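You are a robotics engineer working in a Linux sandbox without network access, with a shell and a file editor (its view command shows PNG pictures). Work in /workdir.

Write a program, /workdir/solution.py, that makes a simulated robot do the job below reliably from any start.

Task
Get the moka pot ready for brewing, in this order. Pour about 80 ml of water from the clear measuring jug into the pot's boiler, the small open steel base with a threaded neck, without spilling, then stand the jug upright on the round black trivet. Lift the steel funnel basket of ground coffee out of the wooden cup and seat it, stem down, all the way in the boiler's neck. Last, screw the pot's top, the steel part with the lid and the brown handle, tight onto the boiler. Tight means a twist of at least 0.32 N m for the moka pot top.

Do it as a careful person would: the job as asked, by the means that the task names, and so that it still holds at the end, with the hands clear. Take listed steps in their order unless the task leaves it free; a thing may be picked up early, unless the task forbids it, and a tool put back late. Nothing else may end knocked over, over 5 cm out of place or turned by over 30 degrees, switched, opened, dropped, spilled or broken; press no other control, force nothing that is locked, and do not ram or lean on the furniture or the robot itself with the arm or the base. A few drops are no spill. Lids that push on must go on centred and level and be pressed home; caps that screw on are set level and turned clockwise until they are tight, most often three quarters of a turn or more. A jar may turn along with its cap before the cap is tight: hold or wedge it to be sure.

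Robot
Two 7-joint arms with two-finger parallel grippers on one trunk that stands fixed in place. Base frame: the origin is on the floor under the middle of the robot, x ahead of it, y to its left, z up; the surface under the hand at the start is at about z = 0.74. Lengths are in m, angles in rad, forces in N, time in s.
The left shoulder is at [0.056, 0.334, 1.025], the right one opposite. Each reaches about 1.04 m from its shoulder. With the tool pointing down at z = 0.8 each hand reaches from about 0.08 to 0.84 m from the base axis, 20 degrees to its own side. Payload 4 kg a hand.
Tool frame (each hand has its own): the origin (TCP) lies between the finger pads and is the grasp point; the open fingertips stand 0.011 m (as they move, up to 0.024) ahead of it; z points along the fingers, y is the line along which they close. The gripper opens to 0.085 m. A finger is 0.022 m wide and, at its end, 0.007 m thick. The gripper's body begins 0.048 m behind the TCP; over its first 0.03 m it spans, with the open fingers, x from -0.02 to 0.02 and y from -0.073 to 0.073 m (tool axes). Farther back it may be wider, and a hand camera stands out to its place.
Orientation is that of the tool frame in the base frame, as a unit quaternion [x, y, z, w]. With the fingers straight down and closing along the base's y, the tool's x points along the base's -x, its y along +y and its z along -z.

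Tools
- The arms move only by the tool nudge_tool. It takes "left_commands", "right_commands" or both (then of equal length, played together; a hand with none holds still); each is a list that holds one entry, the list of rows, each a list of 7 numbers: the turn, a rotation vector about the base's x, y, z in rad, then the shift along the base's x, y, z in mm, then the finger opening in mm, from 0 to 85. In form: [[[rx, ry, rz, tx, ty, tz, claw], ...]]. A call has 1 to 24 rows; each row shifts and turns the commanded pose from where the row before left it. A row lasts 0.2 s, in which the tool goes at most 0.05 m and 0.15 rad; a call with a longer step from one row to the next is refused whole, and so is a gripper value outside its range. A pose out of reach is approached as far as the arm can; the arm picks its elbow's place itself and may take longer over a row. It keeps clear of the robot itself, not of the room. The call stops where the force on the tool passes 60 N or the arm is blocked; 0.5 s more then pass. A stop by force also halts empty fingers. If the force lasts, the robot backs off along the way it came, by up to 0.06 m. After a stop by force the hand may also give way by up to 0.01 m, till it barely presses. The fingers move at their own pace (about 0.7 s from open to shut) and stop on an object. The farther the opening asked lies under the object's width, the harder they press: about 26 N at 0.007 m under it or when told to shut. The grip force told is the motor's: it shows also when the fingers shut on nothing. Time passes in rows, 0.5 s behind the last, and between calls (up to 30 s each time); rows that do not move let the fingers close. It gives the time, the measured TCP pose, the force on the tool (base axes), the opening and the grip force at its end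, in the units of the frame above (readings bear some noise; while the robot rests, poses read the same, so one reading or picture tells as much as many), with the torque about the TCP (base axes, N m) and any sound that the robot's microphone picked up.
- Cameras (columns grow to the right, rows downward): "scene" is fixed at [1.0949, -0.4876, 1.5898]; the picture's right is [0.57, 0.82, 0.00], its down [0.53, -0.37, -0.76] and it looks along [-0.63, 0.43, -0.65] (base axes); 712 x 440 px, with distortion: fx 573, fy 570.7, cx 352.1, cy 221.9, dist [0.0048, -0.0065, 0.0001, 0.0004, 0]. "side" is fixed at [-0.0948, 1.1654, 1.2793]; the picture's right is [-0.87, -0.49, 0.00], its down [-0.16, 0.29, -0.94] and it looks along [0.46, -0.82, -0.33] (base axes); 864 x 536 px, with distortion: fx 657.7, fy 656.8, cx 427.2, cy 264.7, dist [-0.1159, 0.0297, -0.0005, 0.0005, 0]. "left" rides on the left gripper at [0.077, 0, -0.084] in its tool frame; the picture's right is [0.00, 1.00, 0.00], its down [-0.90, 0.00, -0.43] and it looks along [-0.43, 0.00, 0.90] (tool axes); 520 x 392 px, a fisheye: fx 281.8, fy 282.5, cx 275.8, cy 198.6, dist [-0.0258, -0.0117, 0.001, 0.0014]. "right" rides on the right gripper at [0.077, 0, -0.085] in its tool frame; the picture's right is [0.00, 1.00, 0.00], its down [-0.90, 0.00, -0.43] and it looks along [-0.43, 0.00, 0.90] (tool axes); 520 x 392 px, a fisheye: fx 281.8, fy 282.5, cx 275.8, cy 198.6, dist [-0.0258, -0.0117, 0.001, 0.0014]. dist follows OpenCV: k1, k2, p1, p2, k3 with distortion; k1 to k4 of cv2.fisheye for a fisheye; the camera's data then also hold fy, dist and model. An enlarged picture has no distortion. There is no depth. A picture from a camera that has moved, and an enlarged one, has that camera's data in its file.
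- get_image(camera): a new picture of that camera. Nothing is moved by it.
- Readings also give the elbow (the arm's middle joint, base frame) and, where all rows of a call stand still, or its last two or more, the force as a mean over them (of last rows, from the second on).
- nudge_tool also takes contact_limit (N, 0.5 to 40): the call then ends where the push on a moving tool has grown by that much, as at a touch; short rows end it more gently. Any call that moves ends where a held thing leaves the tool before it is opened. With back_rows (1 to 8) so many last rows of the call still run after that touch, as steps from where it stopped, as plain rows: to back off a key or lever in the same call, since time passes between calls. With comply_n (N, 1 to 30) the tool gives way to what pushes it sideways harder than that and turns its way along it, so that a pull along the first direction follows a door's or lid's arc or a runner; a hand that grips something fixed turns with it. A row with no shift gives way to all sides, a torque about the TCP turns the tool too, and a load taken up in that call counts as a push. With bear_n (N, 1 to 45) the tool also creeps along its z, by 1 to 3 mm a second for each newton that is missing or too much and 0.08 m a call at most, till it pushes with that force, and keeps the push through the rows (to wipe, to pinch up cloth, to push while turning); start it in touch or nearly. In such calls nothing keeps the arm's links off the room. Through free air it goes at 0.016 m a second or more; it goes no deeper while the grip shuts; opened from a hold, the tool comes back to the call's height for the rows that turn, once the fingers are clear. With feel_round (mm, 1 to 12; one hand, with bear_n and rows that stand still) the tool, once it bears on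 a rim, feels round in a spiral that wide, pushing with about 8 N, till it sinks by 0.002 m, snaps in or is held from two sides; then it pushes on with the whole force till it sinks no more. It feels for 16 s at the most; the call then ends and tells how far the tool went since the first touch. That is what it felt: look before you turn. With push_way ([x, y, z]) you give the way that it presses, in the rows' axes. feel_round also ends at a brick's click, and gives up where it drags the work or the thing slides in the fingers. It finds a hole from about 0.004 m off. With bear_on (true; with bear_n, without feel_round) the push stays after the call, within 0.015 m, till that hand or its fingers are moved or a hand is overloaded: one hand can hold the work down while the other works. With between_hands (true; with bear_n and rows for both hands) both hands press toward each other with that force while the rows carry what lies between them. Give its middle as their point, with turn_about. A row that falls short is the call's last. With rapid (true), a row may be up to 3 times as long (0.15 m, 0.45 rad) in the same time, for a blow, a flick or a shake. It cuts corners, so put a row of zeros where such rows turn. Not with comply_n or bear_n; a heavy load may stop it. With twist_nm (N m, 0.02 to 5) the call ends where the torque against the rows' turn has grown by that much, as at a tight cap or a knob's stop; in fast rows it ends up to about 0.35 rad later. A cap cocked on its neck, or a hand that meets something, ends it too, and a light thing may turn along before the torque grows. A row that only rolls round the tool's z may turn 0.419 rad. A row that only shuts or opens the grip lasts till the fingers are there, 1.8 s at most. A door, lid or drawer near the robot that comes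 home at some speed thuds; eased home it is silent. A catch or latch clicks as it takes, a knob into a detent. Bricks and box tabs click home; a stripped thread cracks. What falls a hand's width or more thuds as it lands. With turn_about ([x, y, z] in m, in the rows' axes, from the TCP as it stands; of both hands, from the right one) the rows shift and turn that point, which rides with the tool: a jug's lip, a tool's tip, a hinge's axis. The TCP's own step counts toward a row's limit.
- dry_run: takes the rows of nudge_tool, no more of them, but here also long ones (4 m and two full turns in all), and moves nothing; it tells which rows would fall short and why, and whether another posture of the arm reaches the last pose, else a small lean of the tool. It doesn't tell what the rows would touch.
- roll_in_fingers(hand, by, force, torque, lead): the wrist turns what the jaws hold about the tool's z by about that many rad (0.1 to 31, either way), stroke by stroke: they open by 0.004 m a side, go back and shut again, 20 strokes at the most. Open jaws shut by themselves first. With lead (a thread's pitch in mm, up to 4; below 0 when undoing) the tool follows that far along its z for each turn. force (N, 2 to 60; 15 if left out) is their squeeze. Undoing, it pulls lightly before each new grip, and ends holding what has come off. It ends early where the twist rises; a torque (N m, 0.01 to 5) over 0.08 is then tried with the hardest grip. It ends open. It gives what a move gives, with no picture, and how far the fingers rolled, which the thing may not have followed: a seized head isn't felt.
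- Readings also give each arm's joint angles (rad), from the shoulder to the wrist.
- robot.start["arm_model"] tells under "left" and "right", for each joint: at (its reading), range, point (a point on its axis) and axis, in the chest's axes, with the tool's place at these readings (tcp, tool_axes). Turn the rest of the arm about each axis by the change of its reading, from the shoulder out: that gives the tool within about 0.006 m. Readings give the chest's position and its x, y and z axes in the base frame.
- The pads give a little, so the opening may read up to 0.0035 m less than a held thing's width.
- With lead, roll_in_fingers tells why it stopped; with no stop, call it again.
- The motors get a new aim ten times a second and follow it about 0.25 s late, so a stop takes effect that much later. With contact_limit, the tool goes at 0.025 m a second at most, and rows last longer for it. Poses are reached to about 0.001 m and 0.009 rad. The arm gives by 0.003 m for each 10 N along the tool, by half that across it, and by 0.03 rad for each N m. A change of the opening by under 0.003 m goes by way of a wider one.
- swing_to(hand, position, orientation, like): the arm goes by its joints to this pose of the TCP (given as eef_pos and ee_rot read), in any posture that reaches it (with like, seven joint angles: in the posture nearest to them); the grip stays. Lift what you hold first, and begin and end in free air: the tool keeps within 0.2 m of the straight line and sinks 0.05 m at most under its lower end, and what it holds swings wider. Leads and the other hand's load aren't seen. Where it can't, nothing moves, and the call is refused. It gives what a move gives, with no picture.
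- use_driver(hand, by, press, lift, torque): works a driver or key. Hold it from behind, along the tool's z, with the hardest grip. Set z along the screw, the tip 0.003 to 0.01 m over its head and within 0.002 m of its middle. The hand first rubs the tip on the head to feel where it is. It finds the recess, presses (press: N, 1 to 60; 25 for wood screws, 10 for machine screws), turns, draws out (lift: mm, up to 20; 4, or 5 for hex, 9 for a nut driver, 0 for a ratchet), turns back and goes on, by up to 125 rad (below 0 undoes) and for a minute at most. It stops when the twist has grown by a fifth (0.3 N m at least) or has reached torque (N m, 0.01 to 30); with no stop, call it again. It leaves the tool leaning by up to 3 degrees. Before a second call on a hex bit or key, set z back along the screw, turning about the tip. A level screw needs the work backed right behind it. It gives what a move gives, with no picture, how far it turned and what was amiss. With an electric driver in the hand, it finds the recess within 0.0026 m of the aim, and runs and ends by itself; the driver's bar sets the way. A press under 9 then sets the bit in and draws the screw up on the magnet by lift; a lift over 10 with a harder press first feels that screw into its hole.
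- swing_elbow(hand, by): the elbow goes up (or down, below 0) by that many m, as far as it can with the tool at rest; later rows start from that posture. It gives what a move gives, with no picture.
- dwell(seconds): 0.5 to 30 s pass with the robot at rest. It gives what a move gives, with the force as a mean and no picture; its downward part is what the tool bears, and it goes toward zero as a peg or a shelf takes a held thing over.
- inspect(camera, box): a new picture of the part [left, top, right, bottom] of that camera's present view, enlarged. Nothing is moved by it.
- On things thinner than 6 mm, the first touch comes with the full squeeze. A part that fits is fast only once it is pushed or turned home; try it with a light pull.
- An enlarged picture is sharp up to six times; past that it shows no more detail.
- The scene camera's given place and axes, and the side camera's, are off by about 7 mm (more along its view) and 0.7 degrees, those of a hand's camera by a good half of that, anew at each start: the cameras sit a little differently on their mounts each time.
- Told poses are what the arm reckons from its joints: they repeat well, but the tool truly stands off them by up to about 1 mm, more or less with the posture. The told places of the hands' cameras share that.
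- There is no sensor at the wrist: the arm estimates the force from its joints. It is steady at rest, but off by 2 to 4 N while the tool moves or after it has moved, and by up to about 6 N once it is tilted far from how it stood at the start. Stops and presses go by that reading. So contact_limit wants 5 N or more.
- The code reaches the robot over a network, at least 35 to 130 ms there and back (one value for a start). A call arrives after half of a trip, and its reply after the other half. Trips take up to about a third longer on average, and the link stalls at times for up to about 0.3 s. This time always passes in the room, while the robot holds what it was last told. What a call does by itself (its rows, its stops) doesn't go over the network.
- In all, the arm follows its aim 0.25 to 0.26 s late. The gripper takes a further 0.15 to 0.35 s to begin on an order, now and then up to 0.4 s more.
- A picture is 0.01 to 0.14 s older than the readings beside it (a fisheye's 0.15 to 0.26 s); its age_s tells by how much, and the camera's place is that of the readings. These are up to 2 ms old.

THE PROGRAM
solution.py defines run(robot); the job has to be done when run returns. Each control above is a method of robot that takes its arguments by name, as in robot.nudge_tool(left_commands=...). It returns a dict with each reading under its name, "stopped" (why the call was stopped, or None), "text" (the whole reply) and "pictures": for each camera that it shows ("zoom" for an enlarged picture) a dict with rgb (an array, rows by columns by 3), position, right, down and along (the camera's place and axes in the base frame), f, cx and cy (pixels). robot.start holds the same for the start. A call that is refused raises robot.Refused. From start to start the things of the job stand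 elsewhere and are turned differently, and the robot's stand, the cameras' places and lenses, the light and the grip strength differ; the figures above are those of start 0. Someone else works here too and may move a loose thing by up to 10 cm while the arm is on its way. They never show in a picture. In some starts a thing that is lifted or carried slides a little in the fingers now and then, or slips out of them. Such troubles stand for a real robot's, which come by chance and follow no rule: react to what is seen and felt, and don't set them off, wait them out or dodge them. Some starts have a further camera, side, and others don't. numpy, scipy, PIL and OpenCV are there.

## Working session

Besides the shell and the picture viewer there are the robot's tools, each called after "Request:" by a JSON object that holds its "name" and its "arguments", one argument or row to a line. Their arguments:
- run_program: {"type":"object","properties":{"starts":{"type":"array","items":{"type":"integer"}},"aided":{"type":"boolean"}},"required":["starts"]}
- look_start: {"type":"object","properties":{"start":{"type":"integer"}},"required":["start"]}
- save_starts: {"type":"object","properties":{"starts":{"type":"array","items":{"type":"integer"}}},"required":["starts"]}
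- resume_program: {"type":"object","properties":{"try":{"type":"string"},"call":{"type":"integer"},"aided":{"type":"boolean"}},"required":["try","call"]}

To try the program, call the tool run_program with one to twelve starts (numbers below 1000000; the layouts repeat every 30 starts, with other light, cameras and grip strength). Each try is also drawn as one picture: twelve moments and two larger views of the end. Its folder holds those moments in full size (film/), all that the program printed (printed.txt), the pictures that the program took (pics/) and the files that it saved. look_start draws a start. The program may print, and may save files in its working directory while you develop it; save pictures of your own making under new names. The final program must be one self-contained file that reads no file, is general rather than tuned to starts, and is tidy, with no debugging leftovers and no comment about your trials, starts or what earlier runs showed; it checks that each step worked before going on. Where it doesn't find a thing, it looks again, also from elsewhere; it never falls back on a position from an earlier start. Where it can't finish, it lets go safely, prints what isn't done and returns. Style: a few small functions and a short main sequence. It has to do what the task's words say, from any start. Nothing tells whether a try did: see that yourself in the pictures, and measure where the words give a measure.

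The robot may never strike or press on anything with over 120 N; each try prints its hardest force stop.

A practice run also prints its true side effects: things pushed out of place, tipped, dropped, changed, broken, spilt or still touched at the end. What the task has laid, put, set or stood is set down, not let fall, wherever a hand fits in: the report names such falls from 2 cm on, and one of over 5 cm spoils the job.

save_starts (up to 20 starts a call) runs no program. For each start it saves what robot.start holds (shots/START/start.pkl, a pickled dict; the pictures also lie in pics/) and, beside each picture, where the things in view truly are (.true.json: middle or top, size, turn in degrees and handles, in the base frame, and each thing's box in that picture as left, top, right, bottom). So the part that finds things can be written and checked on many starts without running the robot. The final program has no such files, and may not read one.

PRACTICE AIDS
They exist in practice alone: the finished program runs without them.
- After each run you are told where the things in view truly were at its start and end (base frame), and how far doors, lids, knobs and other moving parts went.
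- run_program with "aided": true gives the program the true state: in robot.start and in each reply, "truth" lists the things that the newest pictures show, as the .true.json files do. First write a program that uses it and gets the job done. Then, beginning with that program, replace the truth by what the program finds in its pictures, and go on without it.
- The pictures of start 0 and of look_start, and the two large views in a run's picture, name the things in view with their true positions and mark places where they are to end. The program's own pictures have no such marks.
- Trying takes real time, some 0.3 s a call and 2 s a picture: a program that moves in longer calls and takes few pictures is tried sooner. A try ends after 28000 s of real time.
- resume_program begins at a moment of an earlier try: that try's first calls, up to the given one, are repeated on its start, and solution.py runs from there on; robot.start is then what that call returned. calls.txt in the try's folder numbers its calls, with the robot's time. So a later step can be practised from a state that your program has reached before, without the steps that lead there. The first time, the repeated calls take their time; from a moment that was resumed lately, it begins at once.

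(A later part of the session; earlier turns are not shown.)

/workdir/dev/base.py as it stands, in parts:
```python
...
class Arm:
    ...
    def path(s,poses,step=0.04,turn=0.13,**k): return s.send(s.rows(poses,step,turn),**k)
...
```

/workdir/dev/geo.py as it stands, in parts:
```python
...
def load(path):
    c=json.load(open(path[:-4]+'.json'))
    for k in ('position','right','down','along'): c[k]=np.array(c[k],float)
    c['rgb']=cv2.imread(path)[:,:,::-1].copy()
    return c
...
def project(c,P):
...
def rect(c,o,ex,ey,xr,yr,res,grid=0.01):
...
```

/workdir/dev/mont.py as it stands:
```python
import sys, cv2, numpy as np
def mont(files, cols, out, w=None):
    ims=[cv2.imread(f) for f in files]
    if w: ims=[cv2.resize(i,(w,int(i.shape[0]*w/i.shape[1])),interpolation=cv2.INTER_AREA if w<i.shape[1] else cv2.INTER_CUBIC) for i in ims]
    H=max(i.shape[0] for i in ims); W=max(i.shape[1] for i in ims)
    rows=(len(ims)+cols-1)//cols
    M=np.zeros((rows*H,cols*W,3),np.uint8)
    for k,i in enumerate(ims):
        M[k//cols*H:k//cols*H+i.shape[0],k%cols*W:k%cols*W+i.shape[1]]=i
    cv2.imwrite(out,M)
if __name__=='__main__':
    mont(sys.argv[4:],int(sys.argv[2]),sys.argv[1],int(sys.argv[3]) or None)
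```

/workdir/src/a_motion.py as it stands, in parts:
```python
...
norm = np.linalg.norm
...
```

Request:
{"name": "run_program", "arguments": {
  "starts": [3],
  "aided": true
}}

```text
start 3: the program ran to its end; ended at 76 s after 58 calls; force stops 0; side effects: spilled 14 ml or g; water jug is still touched; something was spilt; picture: runs/014_start3/film.png
truly, at the start (base frame, m): measuring jug middle [0.355, -0.287, 0.812], turned -89.0 degrees; moka boiler middle [0.393, 0.151, 0.771], turned -171.0 degrees; trivet top [0.296, 0.363, 0.754], turned -95.0 degrees; coffee funnel basket middle [0.742, 0.154, 0.8], turned -33.0 degrees; moka boiler neck top [0.396, 0.152, 0.746], turned -45.0 degrees; moka pot lid middle [0.53, -0.1, 0.836], turned to -0.0 degrees (shut 0.0, open 112.0); moka pot top middle [0.53, -0.081, 0.787], turned -90.0 degrees; jar lid middle [0.731, 0.258, 0.863], turned 8.0 degrees; steel measuring spoon middle [0.537, -0.282, 0.743], turned 75.0 degrees; trivet middle [0.296, 0.363, 0.747], turned -95.0 degrees; coffee bean jar middle [0.731, 0.258, 0.805], turned 8.0 degrees; tall tumbler middle [0.71, -0.26, 0.798], turned -90.0 degrees; wooden grounds cup middle [0.737, 0.151, 0.778], turned -70.0 degrees; espresso cup middle [0.68, -0.37, 0.768], turned -120.0 degrees; teaspoon middle [0.595, -0.39, 0.747], turned -80.0 degrees
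truly, at the end (base frame, m): measuring jug middle [0.417, 0.03, 0.867], turned -80.0 degrees; moka boiler middle [0.393, 0.151, 0.771], turned -171.0 degrees; trivet top [0.296, 0.363, 0.754], turned -95.0 degrees; coffee funnel basket middle [0.742, 0.154, 0.8], turned -33.0 degrees; moka boiler neck top [0.396, 0.152, 0.746], turned -45.0 degrees; moka pot lid middle [0.53, -0.1, 0.836], turned to -0.0 degrees (shut 0.0, open 112.0); trivet middle [0.296, 0.363, 0.747], turned -95.0 degrees; moka pot top middle [0.53, -0.081, 0.787], turned -90.0 degrees; steel measuring spoon middle [0.537, -0.282, 0.743], turned 75.0 degrees; jar lid middle [0.731, 0.258, 0.863], turned 8.0 degrees; coffee bean jar middle [0.731, 0.258, 0.805], turned 8.0 degrees; wooden grounds cup middle [0.737, 0.151, 0.778], turned -70.0 degrees; tall tumbler middle [0.71, -0.26, 0.798], turned -90.0 degrees; striped tea towel middle [0.784, 0.129, 0.741], its own corners [[0.493, 0.196, 0.741], [0.64, -0.131, 0.741], [1.084, 0.071, 0.741], [0.8, 0.252, 0.741]], 92% lying open
truly, parts that move: moka pot lid turns from 0 (shut) to 112 (open) degrees: -0 at the start, -0 to -0 on the way, -0 at the end; frother switch slides from 0 (shut) to 8 (open) mm: 0 at the start, 0 to 0 on the way, 0 at the end; frother whisk turns from 0 (shut) to 360 (open) degrees: -0 at the start, -0 to -0 on the way, -0 at the end
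[1] [ 0.3547 -0.2725  0.7395] 1.5882496193148399 [0.396 0.152 0.803]
[1] view [0.3737 0.2786 0.8998] 0.6160065753397663
[8] grip 0.0216 [-0.0006  0.0004  0.    ]
[11] hold [-0.0961 -0.0002  0.108 ] [-0.4242  0.2311  1.0432] {'name': 'measuring jug', 'centre': [0.355, -0.241, 0.914], 'size': [0.173, 0.12, 0.145], 'yaw': -89.0, 'tilt': 30, 'foot_top_z': [0.808, 1.021], 'handles': [[0.355, -0.307, 0.961]]}
[15] hold [-0.0976  0.0003  0.1092] [ 0.4804 -7.0807  0.2191] {'name': 'measuring jug', 'centre': [0.419, 0.023, 0.863], 'size': [0.173, 0.12, 0.145], 'yaw': -79.0, 'tilt': 63, 'foot_top_z': [0.753, 0.974], 'handles': [[0.424, -0.007, 0.938]]}
[18] 58 None [ 0.0014 -0.0117  0.0258] 58.99879126779975 59 [ 1.2 -0.9 -2.8]
[21] 60 None [ 0.0005 -0.0103  0.023 ] 59.92816221090151 61 [ 0.6 -0.6 -4. ]
[24] 62 None [ 0.0018 -0.0099  0.0198] 62.23806451244022 63 [ 1.2 -1.2 -3.6]
[27] 64 None [-0.0008 -0.0103  0.0212] 63.66840742234197 65 [ 1.9 -0.9 -3. ]
[30] 65 None [ 0.0002 -0.0092  0.0206] 65.10573208086308 66 [ 0.9 -0.6 -3.3]
[33] 66 None [ 0.0041 -0.0098  0.0206] 66.2146132640599 67 [ 0.6 -0.8 -3.2]
[36] 67 None [ 0.0015 -0.0096  0.0216] 66.77543263512872 68 [ 0.6 -1.3 -3.8]
[39] 68 None [-0.     -0.0101  0.0203] 68.11851607505953 69 [ 0.3 -0.7 -3.1]
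[42] 69 None [ 0.001  -0.0104  0.0194] 69.77967222112393 70 [ 1.4 -0.4 -3.5]
[45] 70 None [ 0.0011 -0.0111  0.0203] 70.45958734207244 71 [ 0.6 -1.1 -4.4]
[48] 71 None [ 0.0024 -0.0116  0.0187] 71.98437033816343 72 [ 1.5 -1.1 -3.2]
[51] 72 None [ 0.0015 -0.0103  0.0195] 72.66780943283901 73 [ 1.   0.  -2.9]
[54] 73 None [ 0.0033 -0.0109  0.0202] 73.46992198417338 74 [ 0.4 -0.7 -3.4]
```

```bash
cd /workdir; ls runs/014_start3/pics/*.png | xargs -n1 basename | tr '\n' ' '; python dev/mont.py dev/m1.png 5 380 runs/014_start3/pics/*zoom.png; python dev/mont.py dev/m2.png 3 520 $(ls runs/014_start3/pics/*right.png runs/014_start3/pics/*left.png | grep -v 000_)
```

```text
000_left.png 000_right.png 000_scene.png 000_side.png 005_zoom.png 014_right.png 018_right.png 019_left.png 023_zoom.png 027_zoom.png 030_zoom.png 034_zoom.png 038_zoom.png 041_zoom.png 045_zoom.png 048_zoom.png 052_zoom.png 055_zoom.png 059_zoom.png 062_zoom.png 066_zoom.png 067_right.png 068_left.png 070_zoom.png 
```

View /workdir/dev/m1.png

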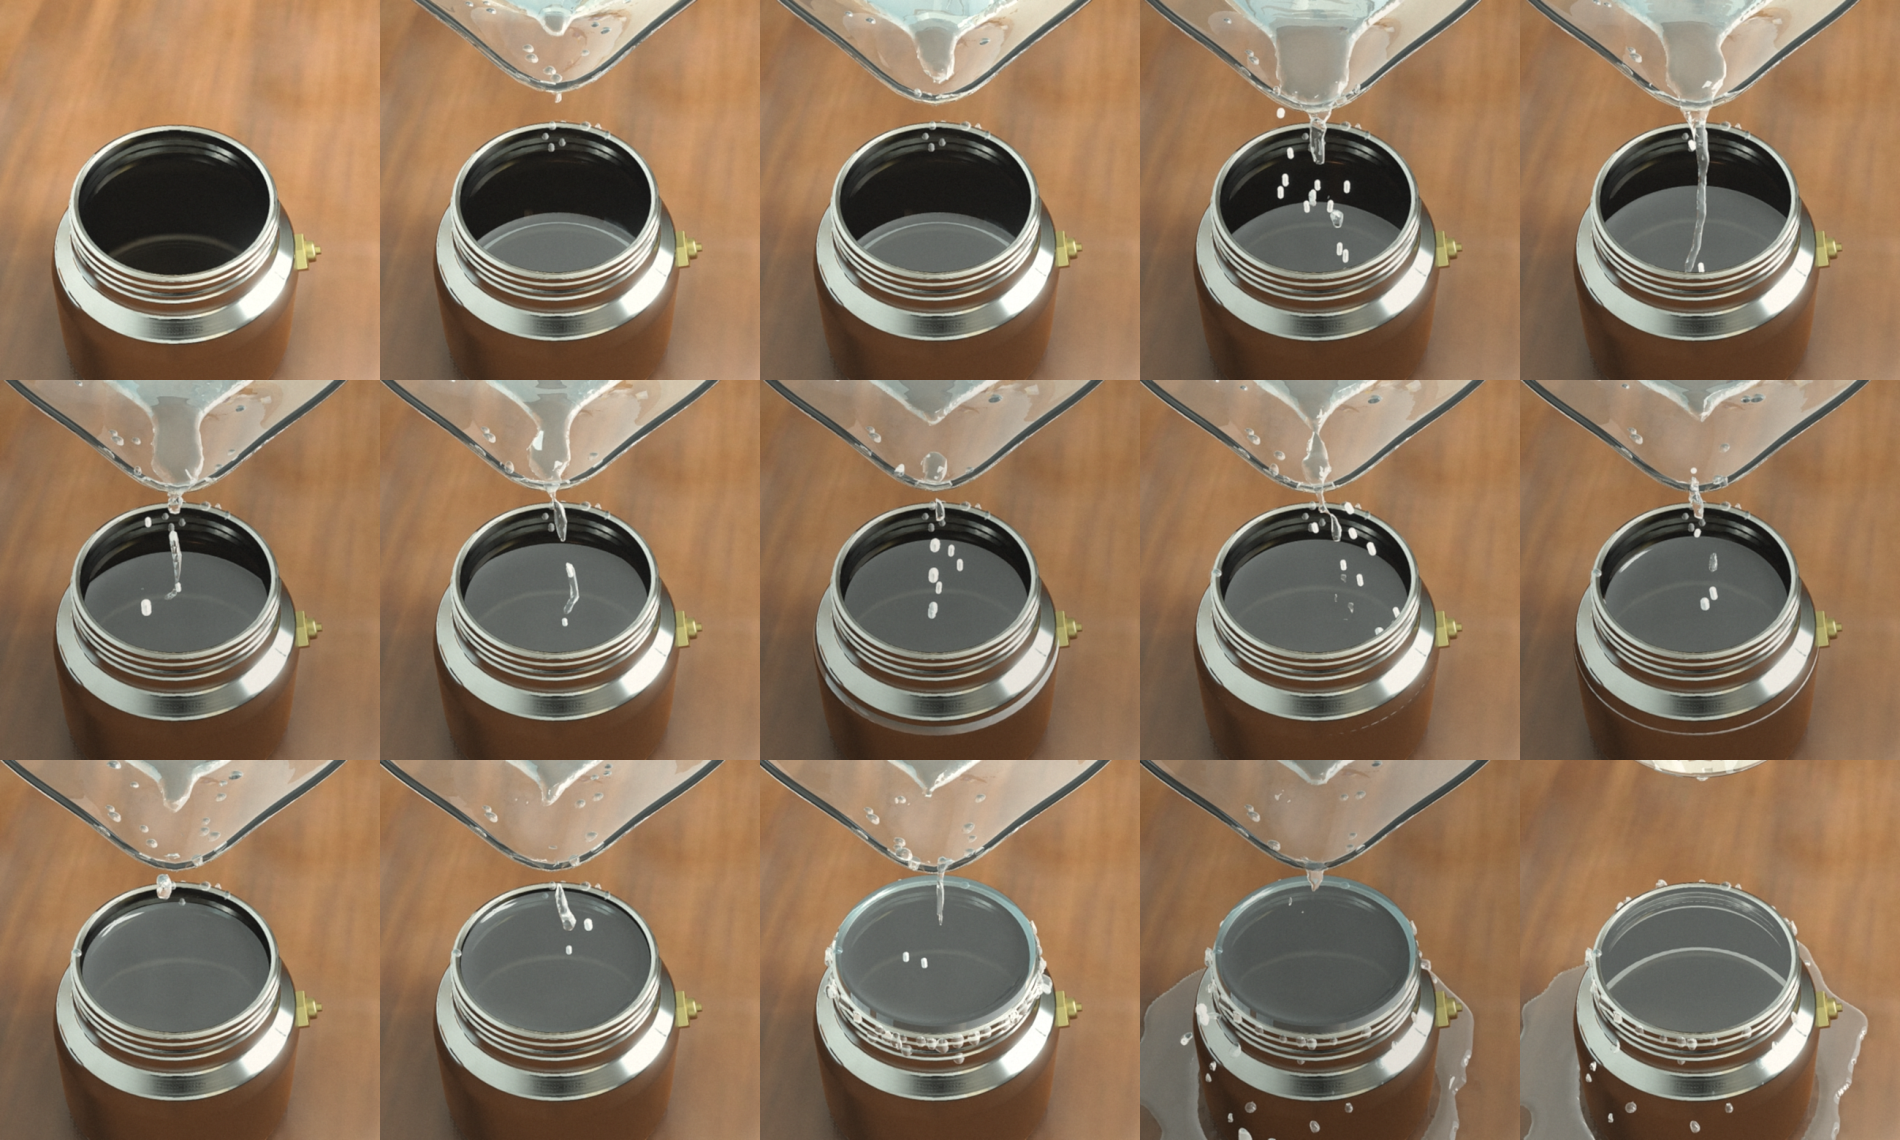

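View /workdir/dev/m2.png

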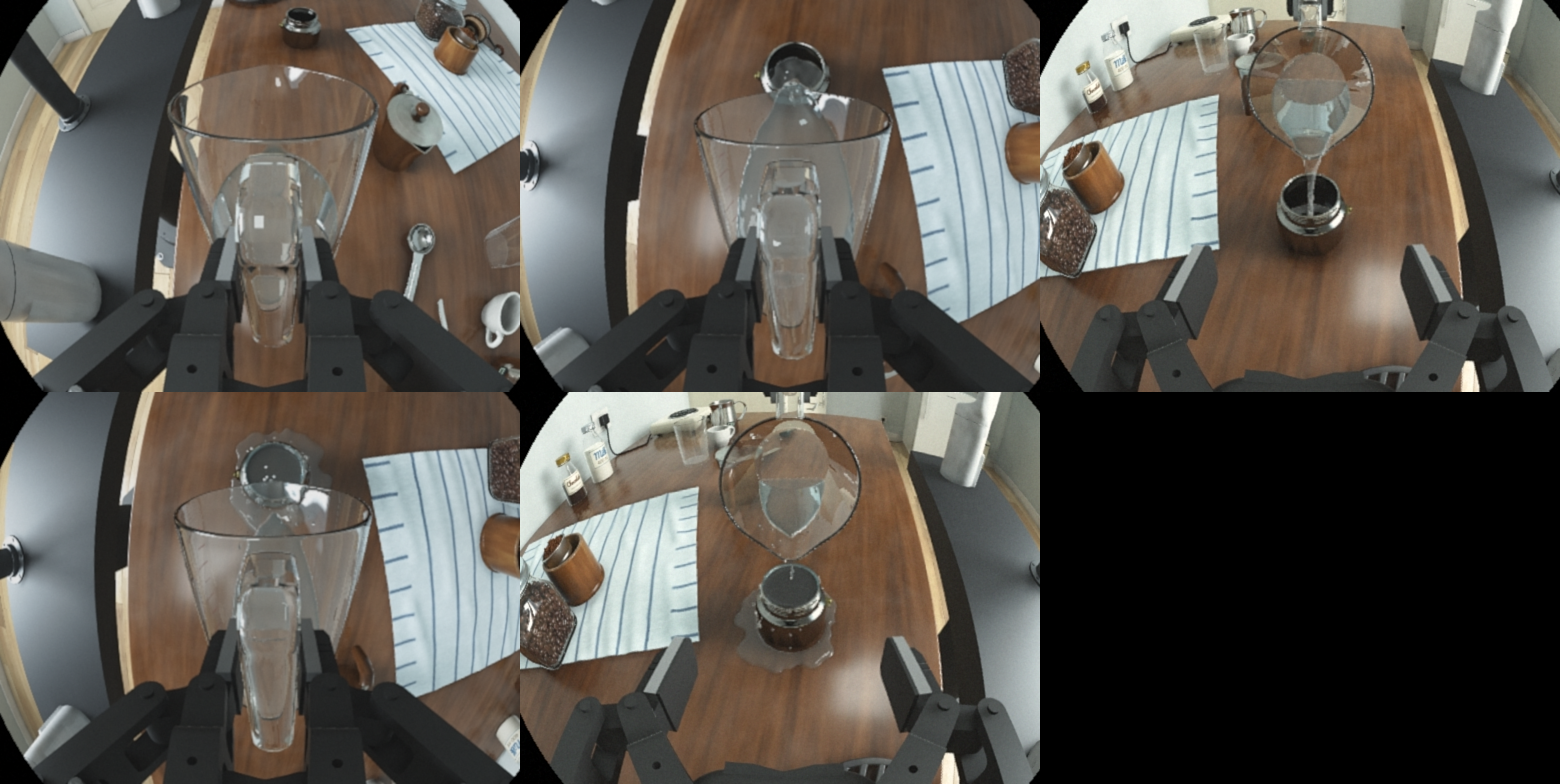

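```bash
cd /workdir; cat runs/014_start3/calls.txt | sed -n '1,30p' | cut -c1-150; cat > dev/t4.py <<'E'
import sys,glob; sys.path.insert(0,'dev')
from geo import *
from scipy import ndimage, optimize
fs=sorted(glob.glob('runs/014_start3/pics/*zoom.png'))
c=load(fs[0]); n=np.array([0.396,0.152,0.803])
def samp(c,P):
    uv=project(c,P); g=c['rgb'].astype(float).mean(2)
    return ndimage.map_coordinates(g,[uv[...,1],uv[...,0]],order=1)
def ring(cen,r,a): return cen+np.stack([np.cos(a)*r,np.sin(a)*r,0*a*r],-1)
im=rect(c,n,[1,0,0],[0,1,0],(-0.045,0.045),(-0.045,0.045),0.0001,0.005); cv2.imwrite('dev/m1.png',im)
E
python dev/t4.py
```

```text
1 1.1 s dwell
2 6.5 s nudge_tool
3 8.2 s nudge_tool
4 8.2 s inspect
5 13.6 s nudge_tool
6 15.1 s nudge_tool
7 15.9 s nudge_tool
8 17.2 s nudge_tool
9 20.2 s nudge_tool
10 21.7 s nudge_tool
11 21.8 s get_image
12 25.6 s nudge_tool
13 29.1 s nudge_tool
14 29.2 s get_image
15 29.2 s get_image
16 31.4 s nudge_tool
17 33.5 s dwell
18 33.5 s inspect
19 34.7 s nudge_tool
20 36.8 s dwell
21 36.8 s inspect
22 38.4 s nudge_tool
23 40.4 s dwell
24 40.5 s inspect
25 41.9 s nudge_tool
26 43.9 s dwell
27 44.0 s inspect
28 45.1 s nudge_tool
29 47.2 s dwell
30 47.3 s inspect
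```

View /workdir/dev/m1.png

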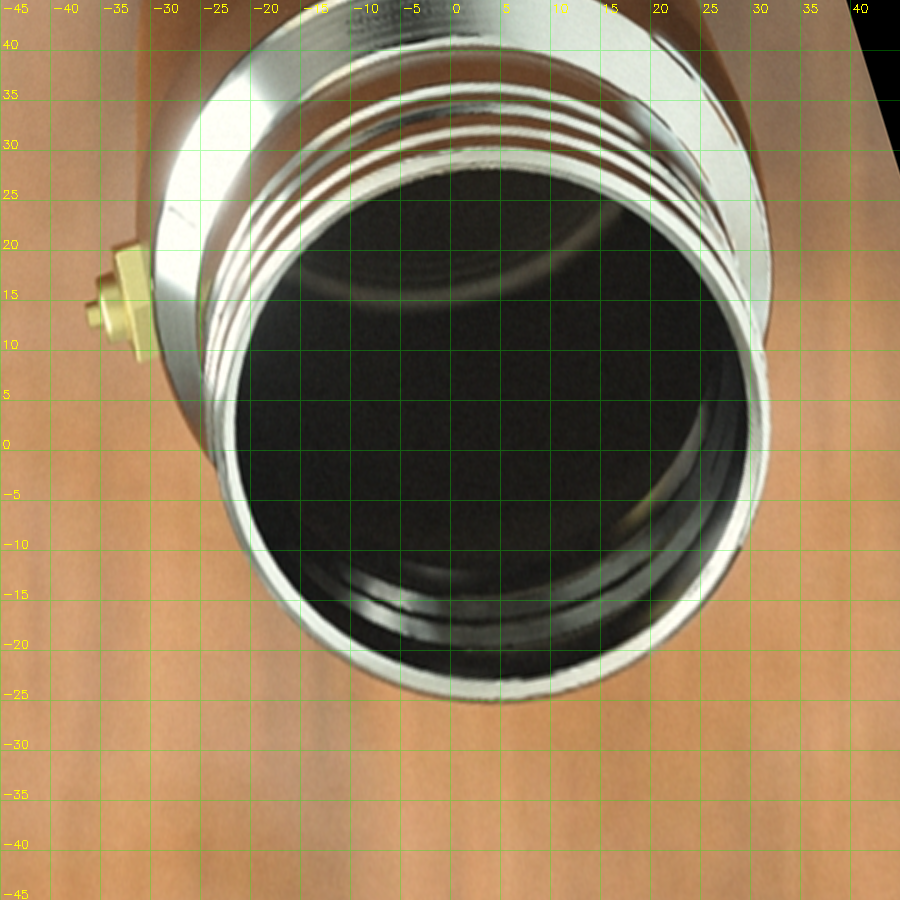

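```bash
cd /workdir; cat > dev/t4.py <<'E'
import sys,glob; sys.path.insert(0,'dev')
from geo import *
from scipy import ndimage, optimize
fs=sorted(glob.glob('runs/014_start3/pics/*zoom.png'))
n=np.array([0.4001,0.1546,0.803])
def samp(c,P):
    uv=project(c,P); g=c['rgb'].astype(float).mean(2)
    return ndimage.map_coordinates(g,[uv[...,1],uv[...,0]],order=1)
def ring(cen,r,a): return cen+np.stack([np.cos(a)*r,np.sin(a)*r,0*a*r],-1)
for f in fs:
    c=load(f); v=n-c['position']; a=np.arctan2(v[1],v[0])+np.linspace(-1.2,1.2,81)
    out=[]
    for r in (0.030,0.032,0.033,0.034,0.035,0.036,0.038):
        best=(0,0)
        for z in np.arange(0.738,0.80,0.00025):
            cen=np.array([n[0],n[1],z]); P=ring(cen,r,a)
            t=(0.803-c['position'][2])/(z-c['position'][2]); Q=c['position']+(P-c['position'])*t
            ok=np.linalg.norm(Q-n,axis=1)<0.0245
            if ok.sum()<15: continue
            d=(samp(c,P-[0,0,0.0004])-samp(c,P+[0,0,0.0004]))[ok]
            s=np.clip(d,-60,60).mean()
            if s>best[0]: best=(s,z)
        out.append(f'{r*1000:.0f}: {best[0]:4.1f} {(best[1]-0.74)*1000:5.1f}')
    print(f[-12:],' | '.join(out))
E
python dev/t4.py
cat > dev/jugvol.py <<'E'
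import numpy as np
z=np.linspace(0.004,0.145,142)[:,None,None]; x=np.linspace(-0.08,0.08,321)[None,:,None]; y=np.linspace(-0.07,0.07,141)[None,None,:]
r=0.0505+(0.058-0.0505)*z/0.145
ins=(x*x+y*y<r*r)
for lipx in (0.058,0.0705):
  print(lipx,[ (t,round(float((ins&(-(x-lipx)*np.sin(np.radians(t))+(z-0.145)*np.cos(np.radians(t))<0)).sum()*0.001*0.0005*0.001*1e6))) for t in range(54,82,2)])
E
python dev/jugvol.py
```

```text
005_zoom.png 30: 26.4  54.7 | 32: 25.2  52.5 | 33: 23.8  51.5 | 34: 25.0  50.5 | 35: 24.3  49.5 | 36: 22.8  48.5 | 38: 21.9  46.2
023_zoom.png 30: 36.6  21.5 | 32: 48.5  19.0 | 33: 51.8  17.7 | 34: 54.4  16.5 | 35: 52.3  15.0 | 36: 49.4  13.7 | 38: 42.9  11.2
027_zoom.png 30: 36.9  21.5 | 32: 47.7  19.0 | 33: 50.6  17.7 | 34: 53.0  16.5 | 35: 51.3  15.2 | 36: 46.8  13.7 | 38: 39.6  11.2
030_zoom.png 30: 38.4  26.7 | 32: 45.7  24.2 | 33: 48.4  23.0 | 34: 48.1  21.7 | 35: 46.0  20.5 | 36: 42.5  19.2 | 38: 33.2  16.7
034_zoom.png 30: 29.2  34.5 | 32: 40.9  32.2 | 33: 46.8  31.0 | 34: 52.4  30.0 | 35: 53.1  28.5 | 36: 51.1  27.2 | 38: 42.4  25.0
038_zoom.png 30: 32.2  41.0 | 32: 44.8  38.7 | 33: 47.4  37.5 | 34: 48.3  36.2 | 35: 45.4  35.0 | 36: 42.6  34.0 | 38: 34.3  31.7
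041_zoom.png 30: 37.7  44.7 | 32: 41.8  42.5 | 33: 42.6  41.2 | 34: 41.4  40.0 | 35: 40.1  39.0 | 36: 39.7  37.7 | 38: 36.1  35.5
045_zoom.png 30: 31.4  46.0 | 32: 28.1  53.7 | 33: 27.0  52.7 | 34: 24.3  51.7 | 35: 22.7  40.5 | 36: 22.2  39.5 | 38: 22.0  37.5
048_zoom.png 30: 25.9  56.0 | 32: 29.9  53.7 | 33: 27.0  52.7 | 34: 24.8  51.5 | 35: 22.2  50.5 | 36: 20.9  49.5 | 38: 20.7  47.5
052_zoom.png 30: 26.7  56.0 | 32: 26.3  53.7 | 33: 24.4  52.7 | 34: 22.5  51.7 | 35: 21.4  50.7 | 36: 21.3  49.7 | 38: 19.4  47.5
055_zoom.png 30: 25.1  56.0 | 32: 25.2  53.7 | 33: 22.7  52.7 | 34: 19.8  51.7 | 35: 18.9  50.5 | 36: 17.5  49.5 | 38: 16.1  47.5
059_zoom.png 30: 18.0  56.2 | 32: 16.4  54.0 | 33: 15.1  52.7 | 34: 13.5  51.7 | 35: 13.1  50.7 | 36: 13.1  49.5 | 38: 12.1  47.5
062_zoom.png 30:  5.6  32.5 | 32:  4.9  30.2 | 33:  5.0  29.0 | 34:  4.6  27.7 | 35:  4.6  26.7 | 36:  4.0  25.5 | 38:  4.4  23.2
066_zoom.png 30:  2.9  32.2 | 32:  3.1  29.5 | 33:  3.3  28.5 | 34:  2.7  27.0 | 35:  3.1  26.0 | 36:  3.1  49.7 | 38:  2.7  22.2
070_zoom.png 30: 36.2  33.7 | 32: 48.8  31.2 | 33: 50.9  30.0 | 34: 50.3  28.7 | 35: 46.6  27.5 | 36: 42.0  26.5 | 38: 34.7  24.0
0.058 [(54, 554), (56, 506), (58, 458), (60, 412), (62, 367), (64, 323), (66, 282), (68, 243), (70, 206), (72, 171), (74, 138), (76, 107), (78, 80), (80, 55)]
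0.0705 [(54, 408), (56, 359), (58, 312), (60, 269), (62, 228), (64, 189), (66, 154), (68, 121), (70, 92), (72, 66), (74, 43), (76, 25), (78, 11), (80, 3)]
```

```bash
cd /workdir; for r in 004_start0 007_start0 009_start3; do echo "=== $r"; sed -n '/^def brief/,$p;' runs/$r/solution.py | head -70 | cut -c1-220; done; sed -n '/^def run/,$p' runs/004_start0/solution.py | cut -c1-200 | head -40; python - <<'E'
import json,glob
zs=set()
for f in glob.glob('shots/*/pics/*.true.json'):
    for t in json.load(open(f))['things']:
        if t['name'] in('moka boiler','measuring jug','moka pot top') and 'foot_top_z' in t: zs.add((t['name'],tuple(t['foot_top_z']),tuple(t['size'])))
print(zs)
E
```

```text
=== 004_start0
=== 007_start0
=== 009_start3
def run(robot):
    b=Bot(robot)
    B=[0.455,0.238,0.803]
    b.go('left',[0.35,0.6,1.1],down())
    for yaw,off,d in [(0,0,0.2),(1.5,0,0.2),(2.6,0.3,0.22),(1.2,0.6,0.25),(0,0.5,0.2),(-1.2,0.0,0.3)]:
        view(b,'right',B if 0 else [0.63,-0.15,0.834],d+0.03,yaw,off,0.085,'top')
    b.go('right',[0.45,-0.15,1.1],down())
    J=[0.476,-0.356,0.82]
    view(b,'right',J,0.35,0.24,0,0.11,'jugtop')
    b.go('right',[0.45,-0.5,1.1],down(1.0))
    view(b,'right',J,0.3,1.815,1.3,0.11,'jugside')
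    view(b,'right',J,0.3,1.815,0.8,0.11,'jugside')
    b.go('right',[0.45,-0.4,1.1],down(0.5))
    view(b,'right',J,0.28,0.244,0.9,0.11,'jugback')
    b.go('right',[0.4,-0.2,1.1],down(0.))
    view(b,'right',[0.63,-0.14,0.80],0.25,0,1.35,0.08,'topside')
    b.go('right',[0.35,-0.2,1.1],down(0.))
    b.go('right',[0.35,-0.5,1.1],down(0.))
    b.go('left',[0.4,0.3,1.1],down())
    for yaw,off,d in [(0,0,0.2),(-1.5,0,0.2),(-2.6,0.3,0.22),(-1.2,0.6,0.25),(0,0.5,0.2),(0.7,0.0,0.3)]:
        view(b,'left',B,d,yaw,off,0.05,'boiler')
    b.go('left',[0.4,0.3,1.0],down(-0.7))
    view(b,'left',[0.455,0.238,0.775],0.22,-1.5,1.3,0.05,'boilerside')
    b.go('left',[0.5,0.3,1.05],down(-0.5))
    b.go('left',[0.6,0.15,1.05],down(0))
    F=[0.84,0.104,0.81]
    view(b,'left',F,0.22,-0.1,1.35,0.07,'funnel')
    view(b,'left',F,0.22,-0.3,0.8,0.07,'funnel')
    view(b,'left',F,0.22,0.5,0.9,0.07,'funnel')
    b.go('left',[0.5,0.2,1.05],down(0))
    o=robot.inspect(camera='side',box=[330,0,480,200])
{('moka pot top', (0.74, 0.834), (0.12, 0.081, 0.094)), ('measuring jug', (0.74, 0.885), (0.173, 0.12, 0.145)), ('moka boiler', (0.74, 0.803), (0.08, 0.073, 0.063))}
```

```bash
cd /workdir; for r in 007_start0 008_start0 009_start3; do echo "=== $r"; sed -n '/^def fly/,$p;' runs/$r/solution.py | tail -n +3| head -60 | cut -c1-200; done; python dev/mont.py dev/m1.png 5 380 $(ls runs/004_start0/pics/*zoom.png | head -20)
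```

```text
=== 007_start0
=== 008_start0
=== 009_start3
def run(robot):
    L,R=arms(robot)
    L.go(np.array([0.35,0.55,1.1]))
    f=truth(robot.start,'coffee funnel basket'); F=np.array(f['centre'])+[0.005,0.003,0.027]
    B=np.array([*truth(robot.start,'moka boiler neck','top')['top'][:2],0.803])
    T=np.array(truth(robot.start,'moka pot lid')['centre']); T[2]=0.83
    az=math.radians(42); G=tool(az,math.radians(45))
    off=np.array([-0.005,0,0.0155])
    P=F-G@off
    R.claw(66)
    fly(R,P+0.08*UP-0.03*heading(az),G); R.shoot(F,0.06); R.do('get_image',camera='right')
    R.go(P+0.02*UP,G); R.go(P,G,step=0.005,contact_limit=8); R.shoot(F,0.05); print(R.state())
    R.claw(0); o=R.shoot(F,0.05); print(R.state(),truth(o,'coffee funnel basket'))
    R.go(P+0.08*UP,G,step=0.015); o=R.shoot(F+0.08*UP,0.05); print(R.state(),truth(o,'coffee funnel basket'))
    G2=tool(math.radians(75),math.radians(57))
    R.path(sweep(R,B+0.08*UP-G2@off,G2),step=0.025,turn=0.08); R.go(B+0.08*UP-G2@off,G2)
    o=R.shoot(B+0.08*UP,0.05); print(R.state(),truth(o,'coffee funnel basket'))
    fly(L,*campose(B+0.04*UP,0.3,math.radians(-105),math.radians(65)))
    L.shoot(B+0.05*UP,0.08)
    R.go(B+0.03*UP-G2@off,G2,step=0.01); L.shoot(B+0.02*UP,0.06)
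    R.go(B-G2@off,G2,step=0.003,contact_limit=6); o=L.shoot(B+0.02*UP,0.06); print(R.state(),truth(o,'coffee funnel basket'),R.p+R.R@off)
    R.claw(66); R.go(R.p+0.06*UP); o=L.shoot(B,0.05); print(truth(o,'coffee funnel basket'),truth(o,'moka boiler'))
    R.claw(85)
    G=tool(math.radians(90),0)
    R.go(R.p+0.06*UP)
    fly(R,T+0.08*UP,G); R.go(T+0.03*UP,G)
    R.go(T-0.008*UP,G,step=0.005,contact_limit=8); print(R.state()); R.do('get_image',camera='right')
    R.claw(0); print(R.state())
    R.go(T+0.09*UP,G,step=0.015); o=R.do('get_image',camera='right'); print(R.state(),truth(o,'moka pot top'),truth(o,'moka pot lid'))
    G=tool(math.radians(170),0)
    R.path(sweep(R,B+0.11*UP,G),step=0.025,turn=0.1); R.go(B+0.11*UP,G)
    o=L.shoot(B+0.05*UP,0.1); print(R.state(),truth(o,'moka pot top'),truth(o,'moka pot lid'))
```

View /workdir/dev/m1.png

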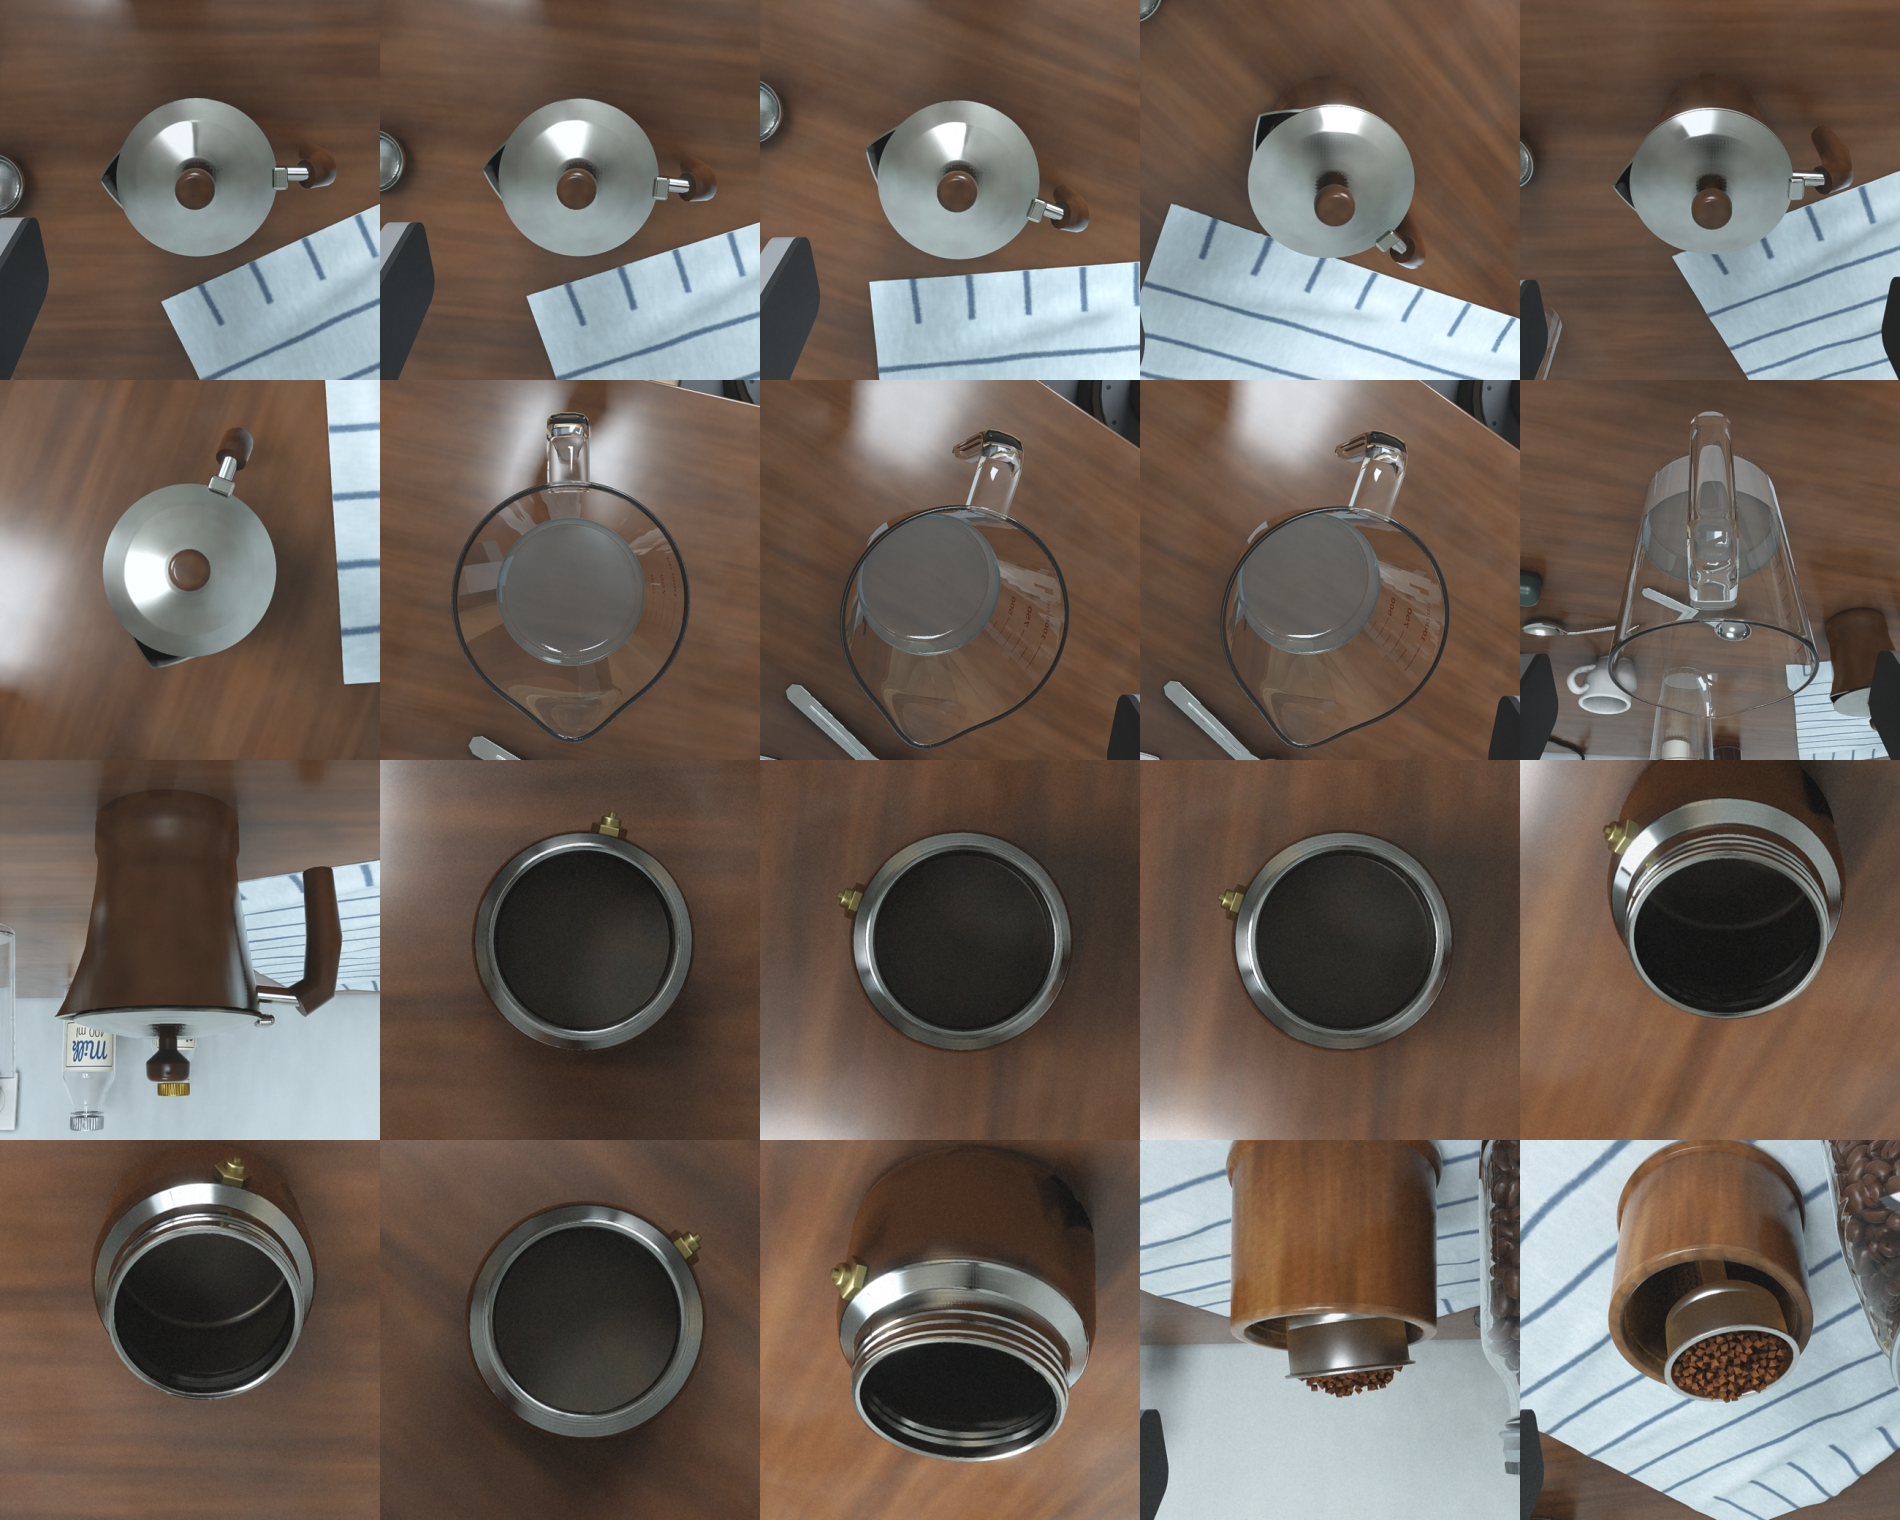

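```bash
cd /workdir; cat > dev/t5.py <<'E'
import sys,glob; sys.path.insert(0,'dev')
from geo import *
fs=sorted(glob.glob('runs/004_start0/pics/*zoom.png'))
c=load(fs[6]); a=np.radians(14); ex=np.array([np.cos(a),np.sin(a),0]); ey=np.array([-np.sin(a),np.cos(a),0])
o=np.array([0.476,-0.356,0.885])+0.0145*ex
i1=rect(c,o,ex,ey,(-0.11,0.085),(-0.07,0.07),0.0002,0.01)
c=load(fs[0]); i2=rect(c,[0.63,-0.15,0.832],[0,1,0],[-1,0,0],(-0.06,0.09),(-0.07,0.07),0.0002,0.01)
cv2.imwrite('dev/m1.png',np.hstack([i1,i2]))
fs=sorted(glob.glob('runs/009_start3/pics/*zoom.png')); print(len(fs))
E
python dev/t5.py; python dev/mont.py dev/m2.png 5 380 runs/009_start3/pics/*zoom.png $(ls runs/009_start3/pics/*right.png | tail -n +2); sed -n '/^def run/,$p' runs/007_start0/solution.py | cut -c1-220 | head -30
```

```text
10
def run(robot):
    L,R=arms(robot)
    R.swing(np.array([0.5,-0.1,1.05]),tool(math.pi/2,0))
    T=np.array([0.5,-0.1,1.10])
    L.swing(*campose(T,0.4,-math.pi/2,math.radians(80)))
    for w in (85,55,28,11):
        R.claw(w); R.do('dwell',seconds=0.5); L.shoot(T,0.11); print(w,R.p,Rot.from_matrix(R.R).as_quat().round(4))
    R.go(R.p,tool(0,0)); R.do('dwell',seconds=0.5); L.shoot(T+[0,0,0.04],0.15); print(w,R.p,Rot.from_matrix(R.R).as_quat().round(4))
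    L.go(L.p+[0,0.2,0])
    j=truth(robot.start,'measuring jug'); az=math.radians(j['yaw'])+math.pi
    J=np.array([*j['centre'][:2],0.74])+0.0145*heading(az)
    d=az+math.pi/2
    G=tool(d,math.radians(65)); P=J-0.095*heading(az)+0.098*UP-0.006*G[:,2]
    R.claw(34)
    R.swing(P-0.06*G[:,2]+0.12*UP,G)
    R.go(P-0.06*G[:,2],G); R.do('get_image',camera='right')
    R.go(P,G,step=0.015,contact_limit=10); o=R.do('get_image',camera='right'); print(truth(o,'measuring jug'))
    R.claw(0); print(R.state())
    o=R.do('get_image',camera='right'); print(truth(o,'measuring jug'))
    R.go(P+0.04*UP,G,step=0.01); print(R.state())
    o=R.do('inspect',camera='scene',box=[40,200,300,440]); print(truth(o,'measuring jug'))
    R.path([(P+0.06*UP+[0.04,0,0],G),(P+0.09*UP,G),(P+0.06*UP,G)],step=0.045)
    R.do('dwell',seconds=10)
    o=R.do('inspect',camera='side',box=[420,140,600,300]); print(truth(o,'measuring jug')); print(R.state())
```

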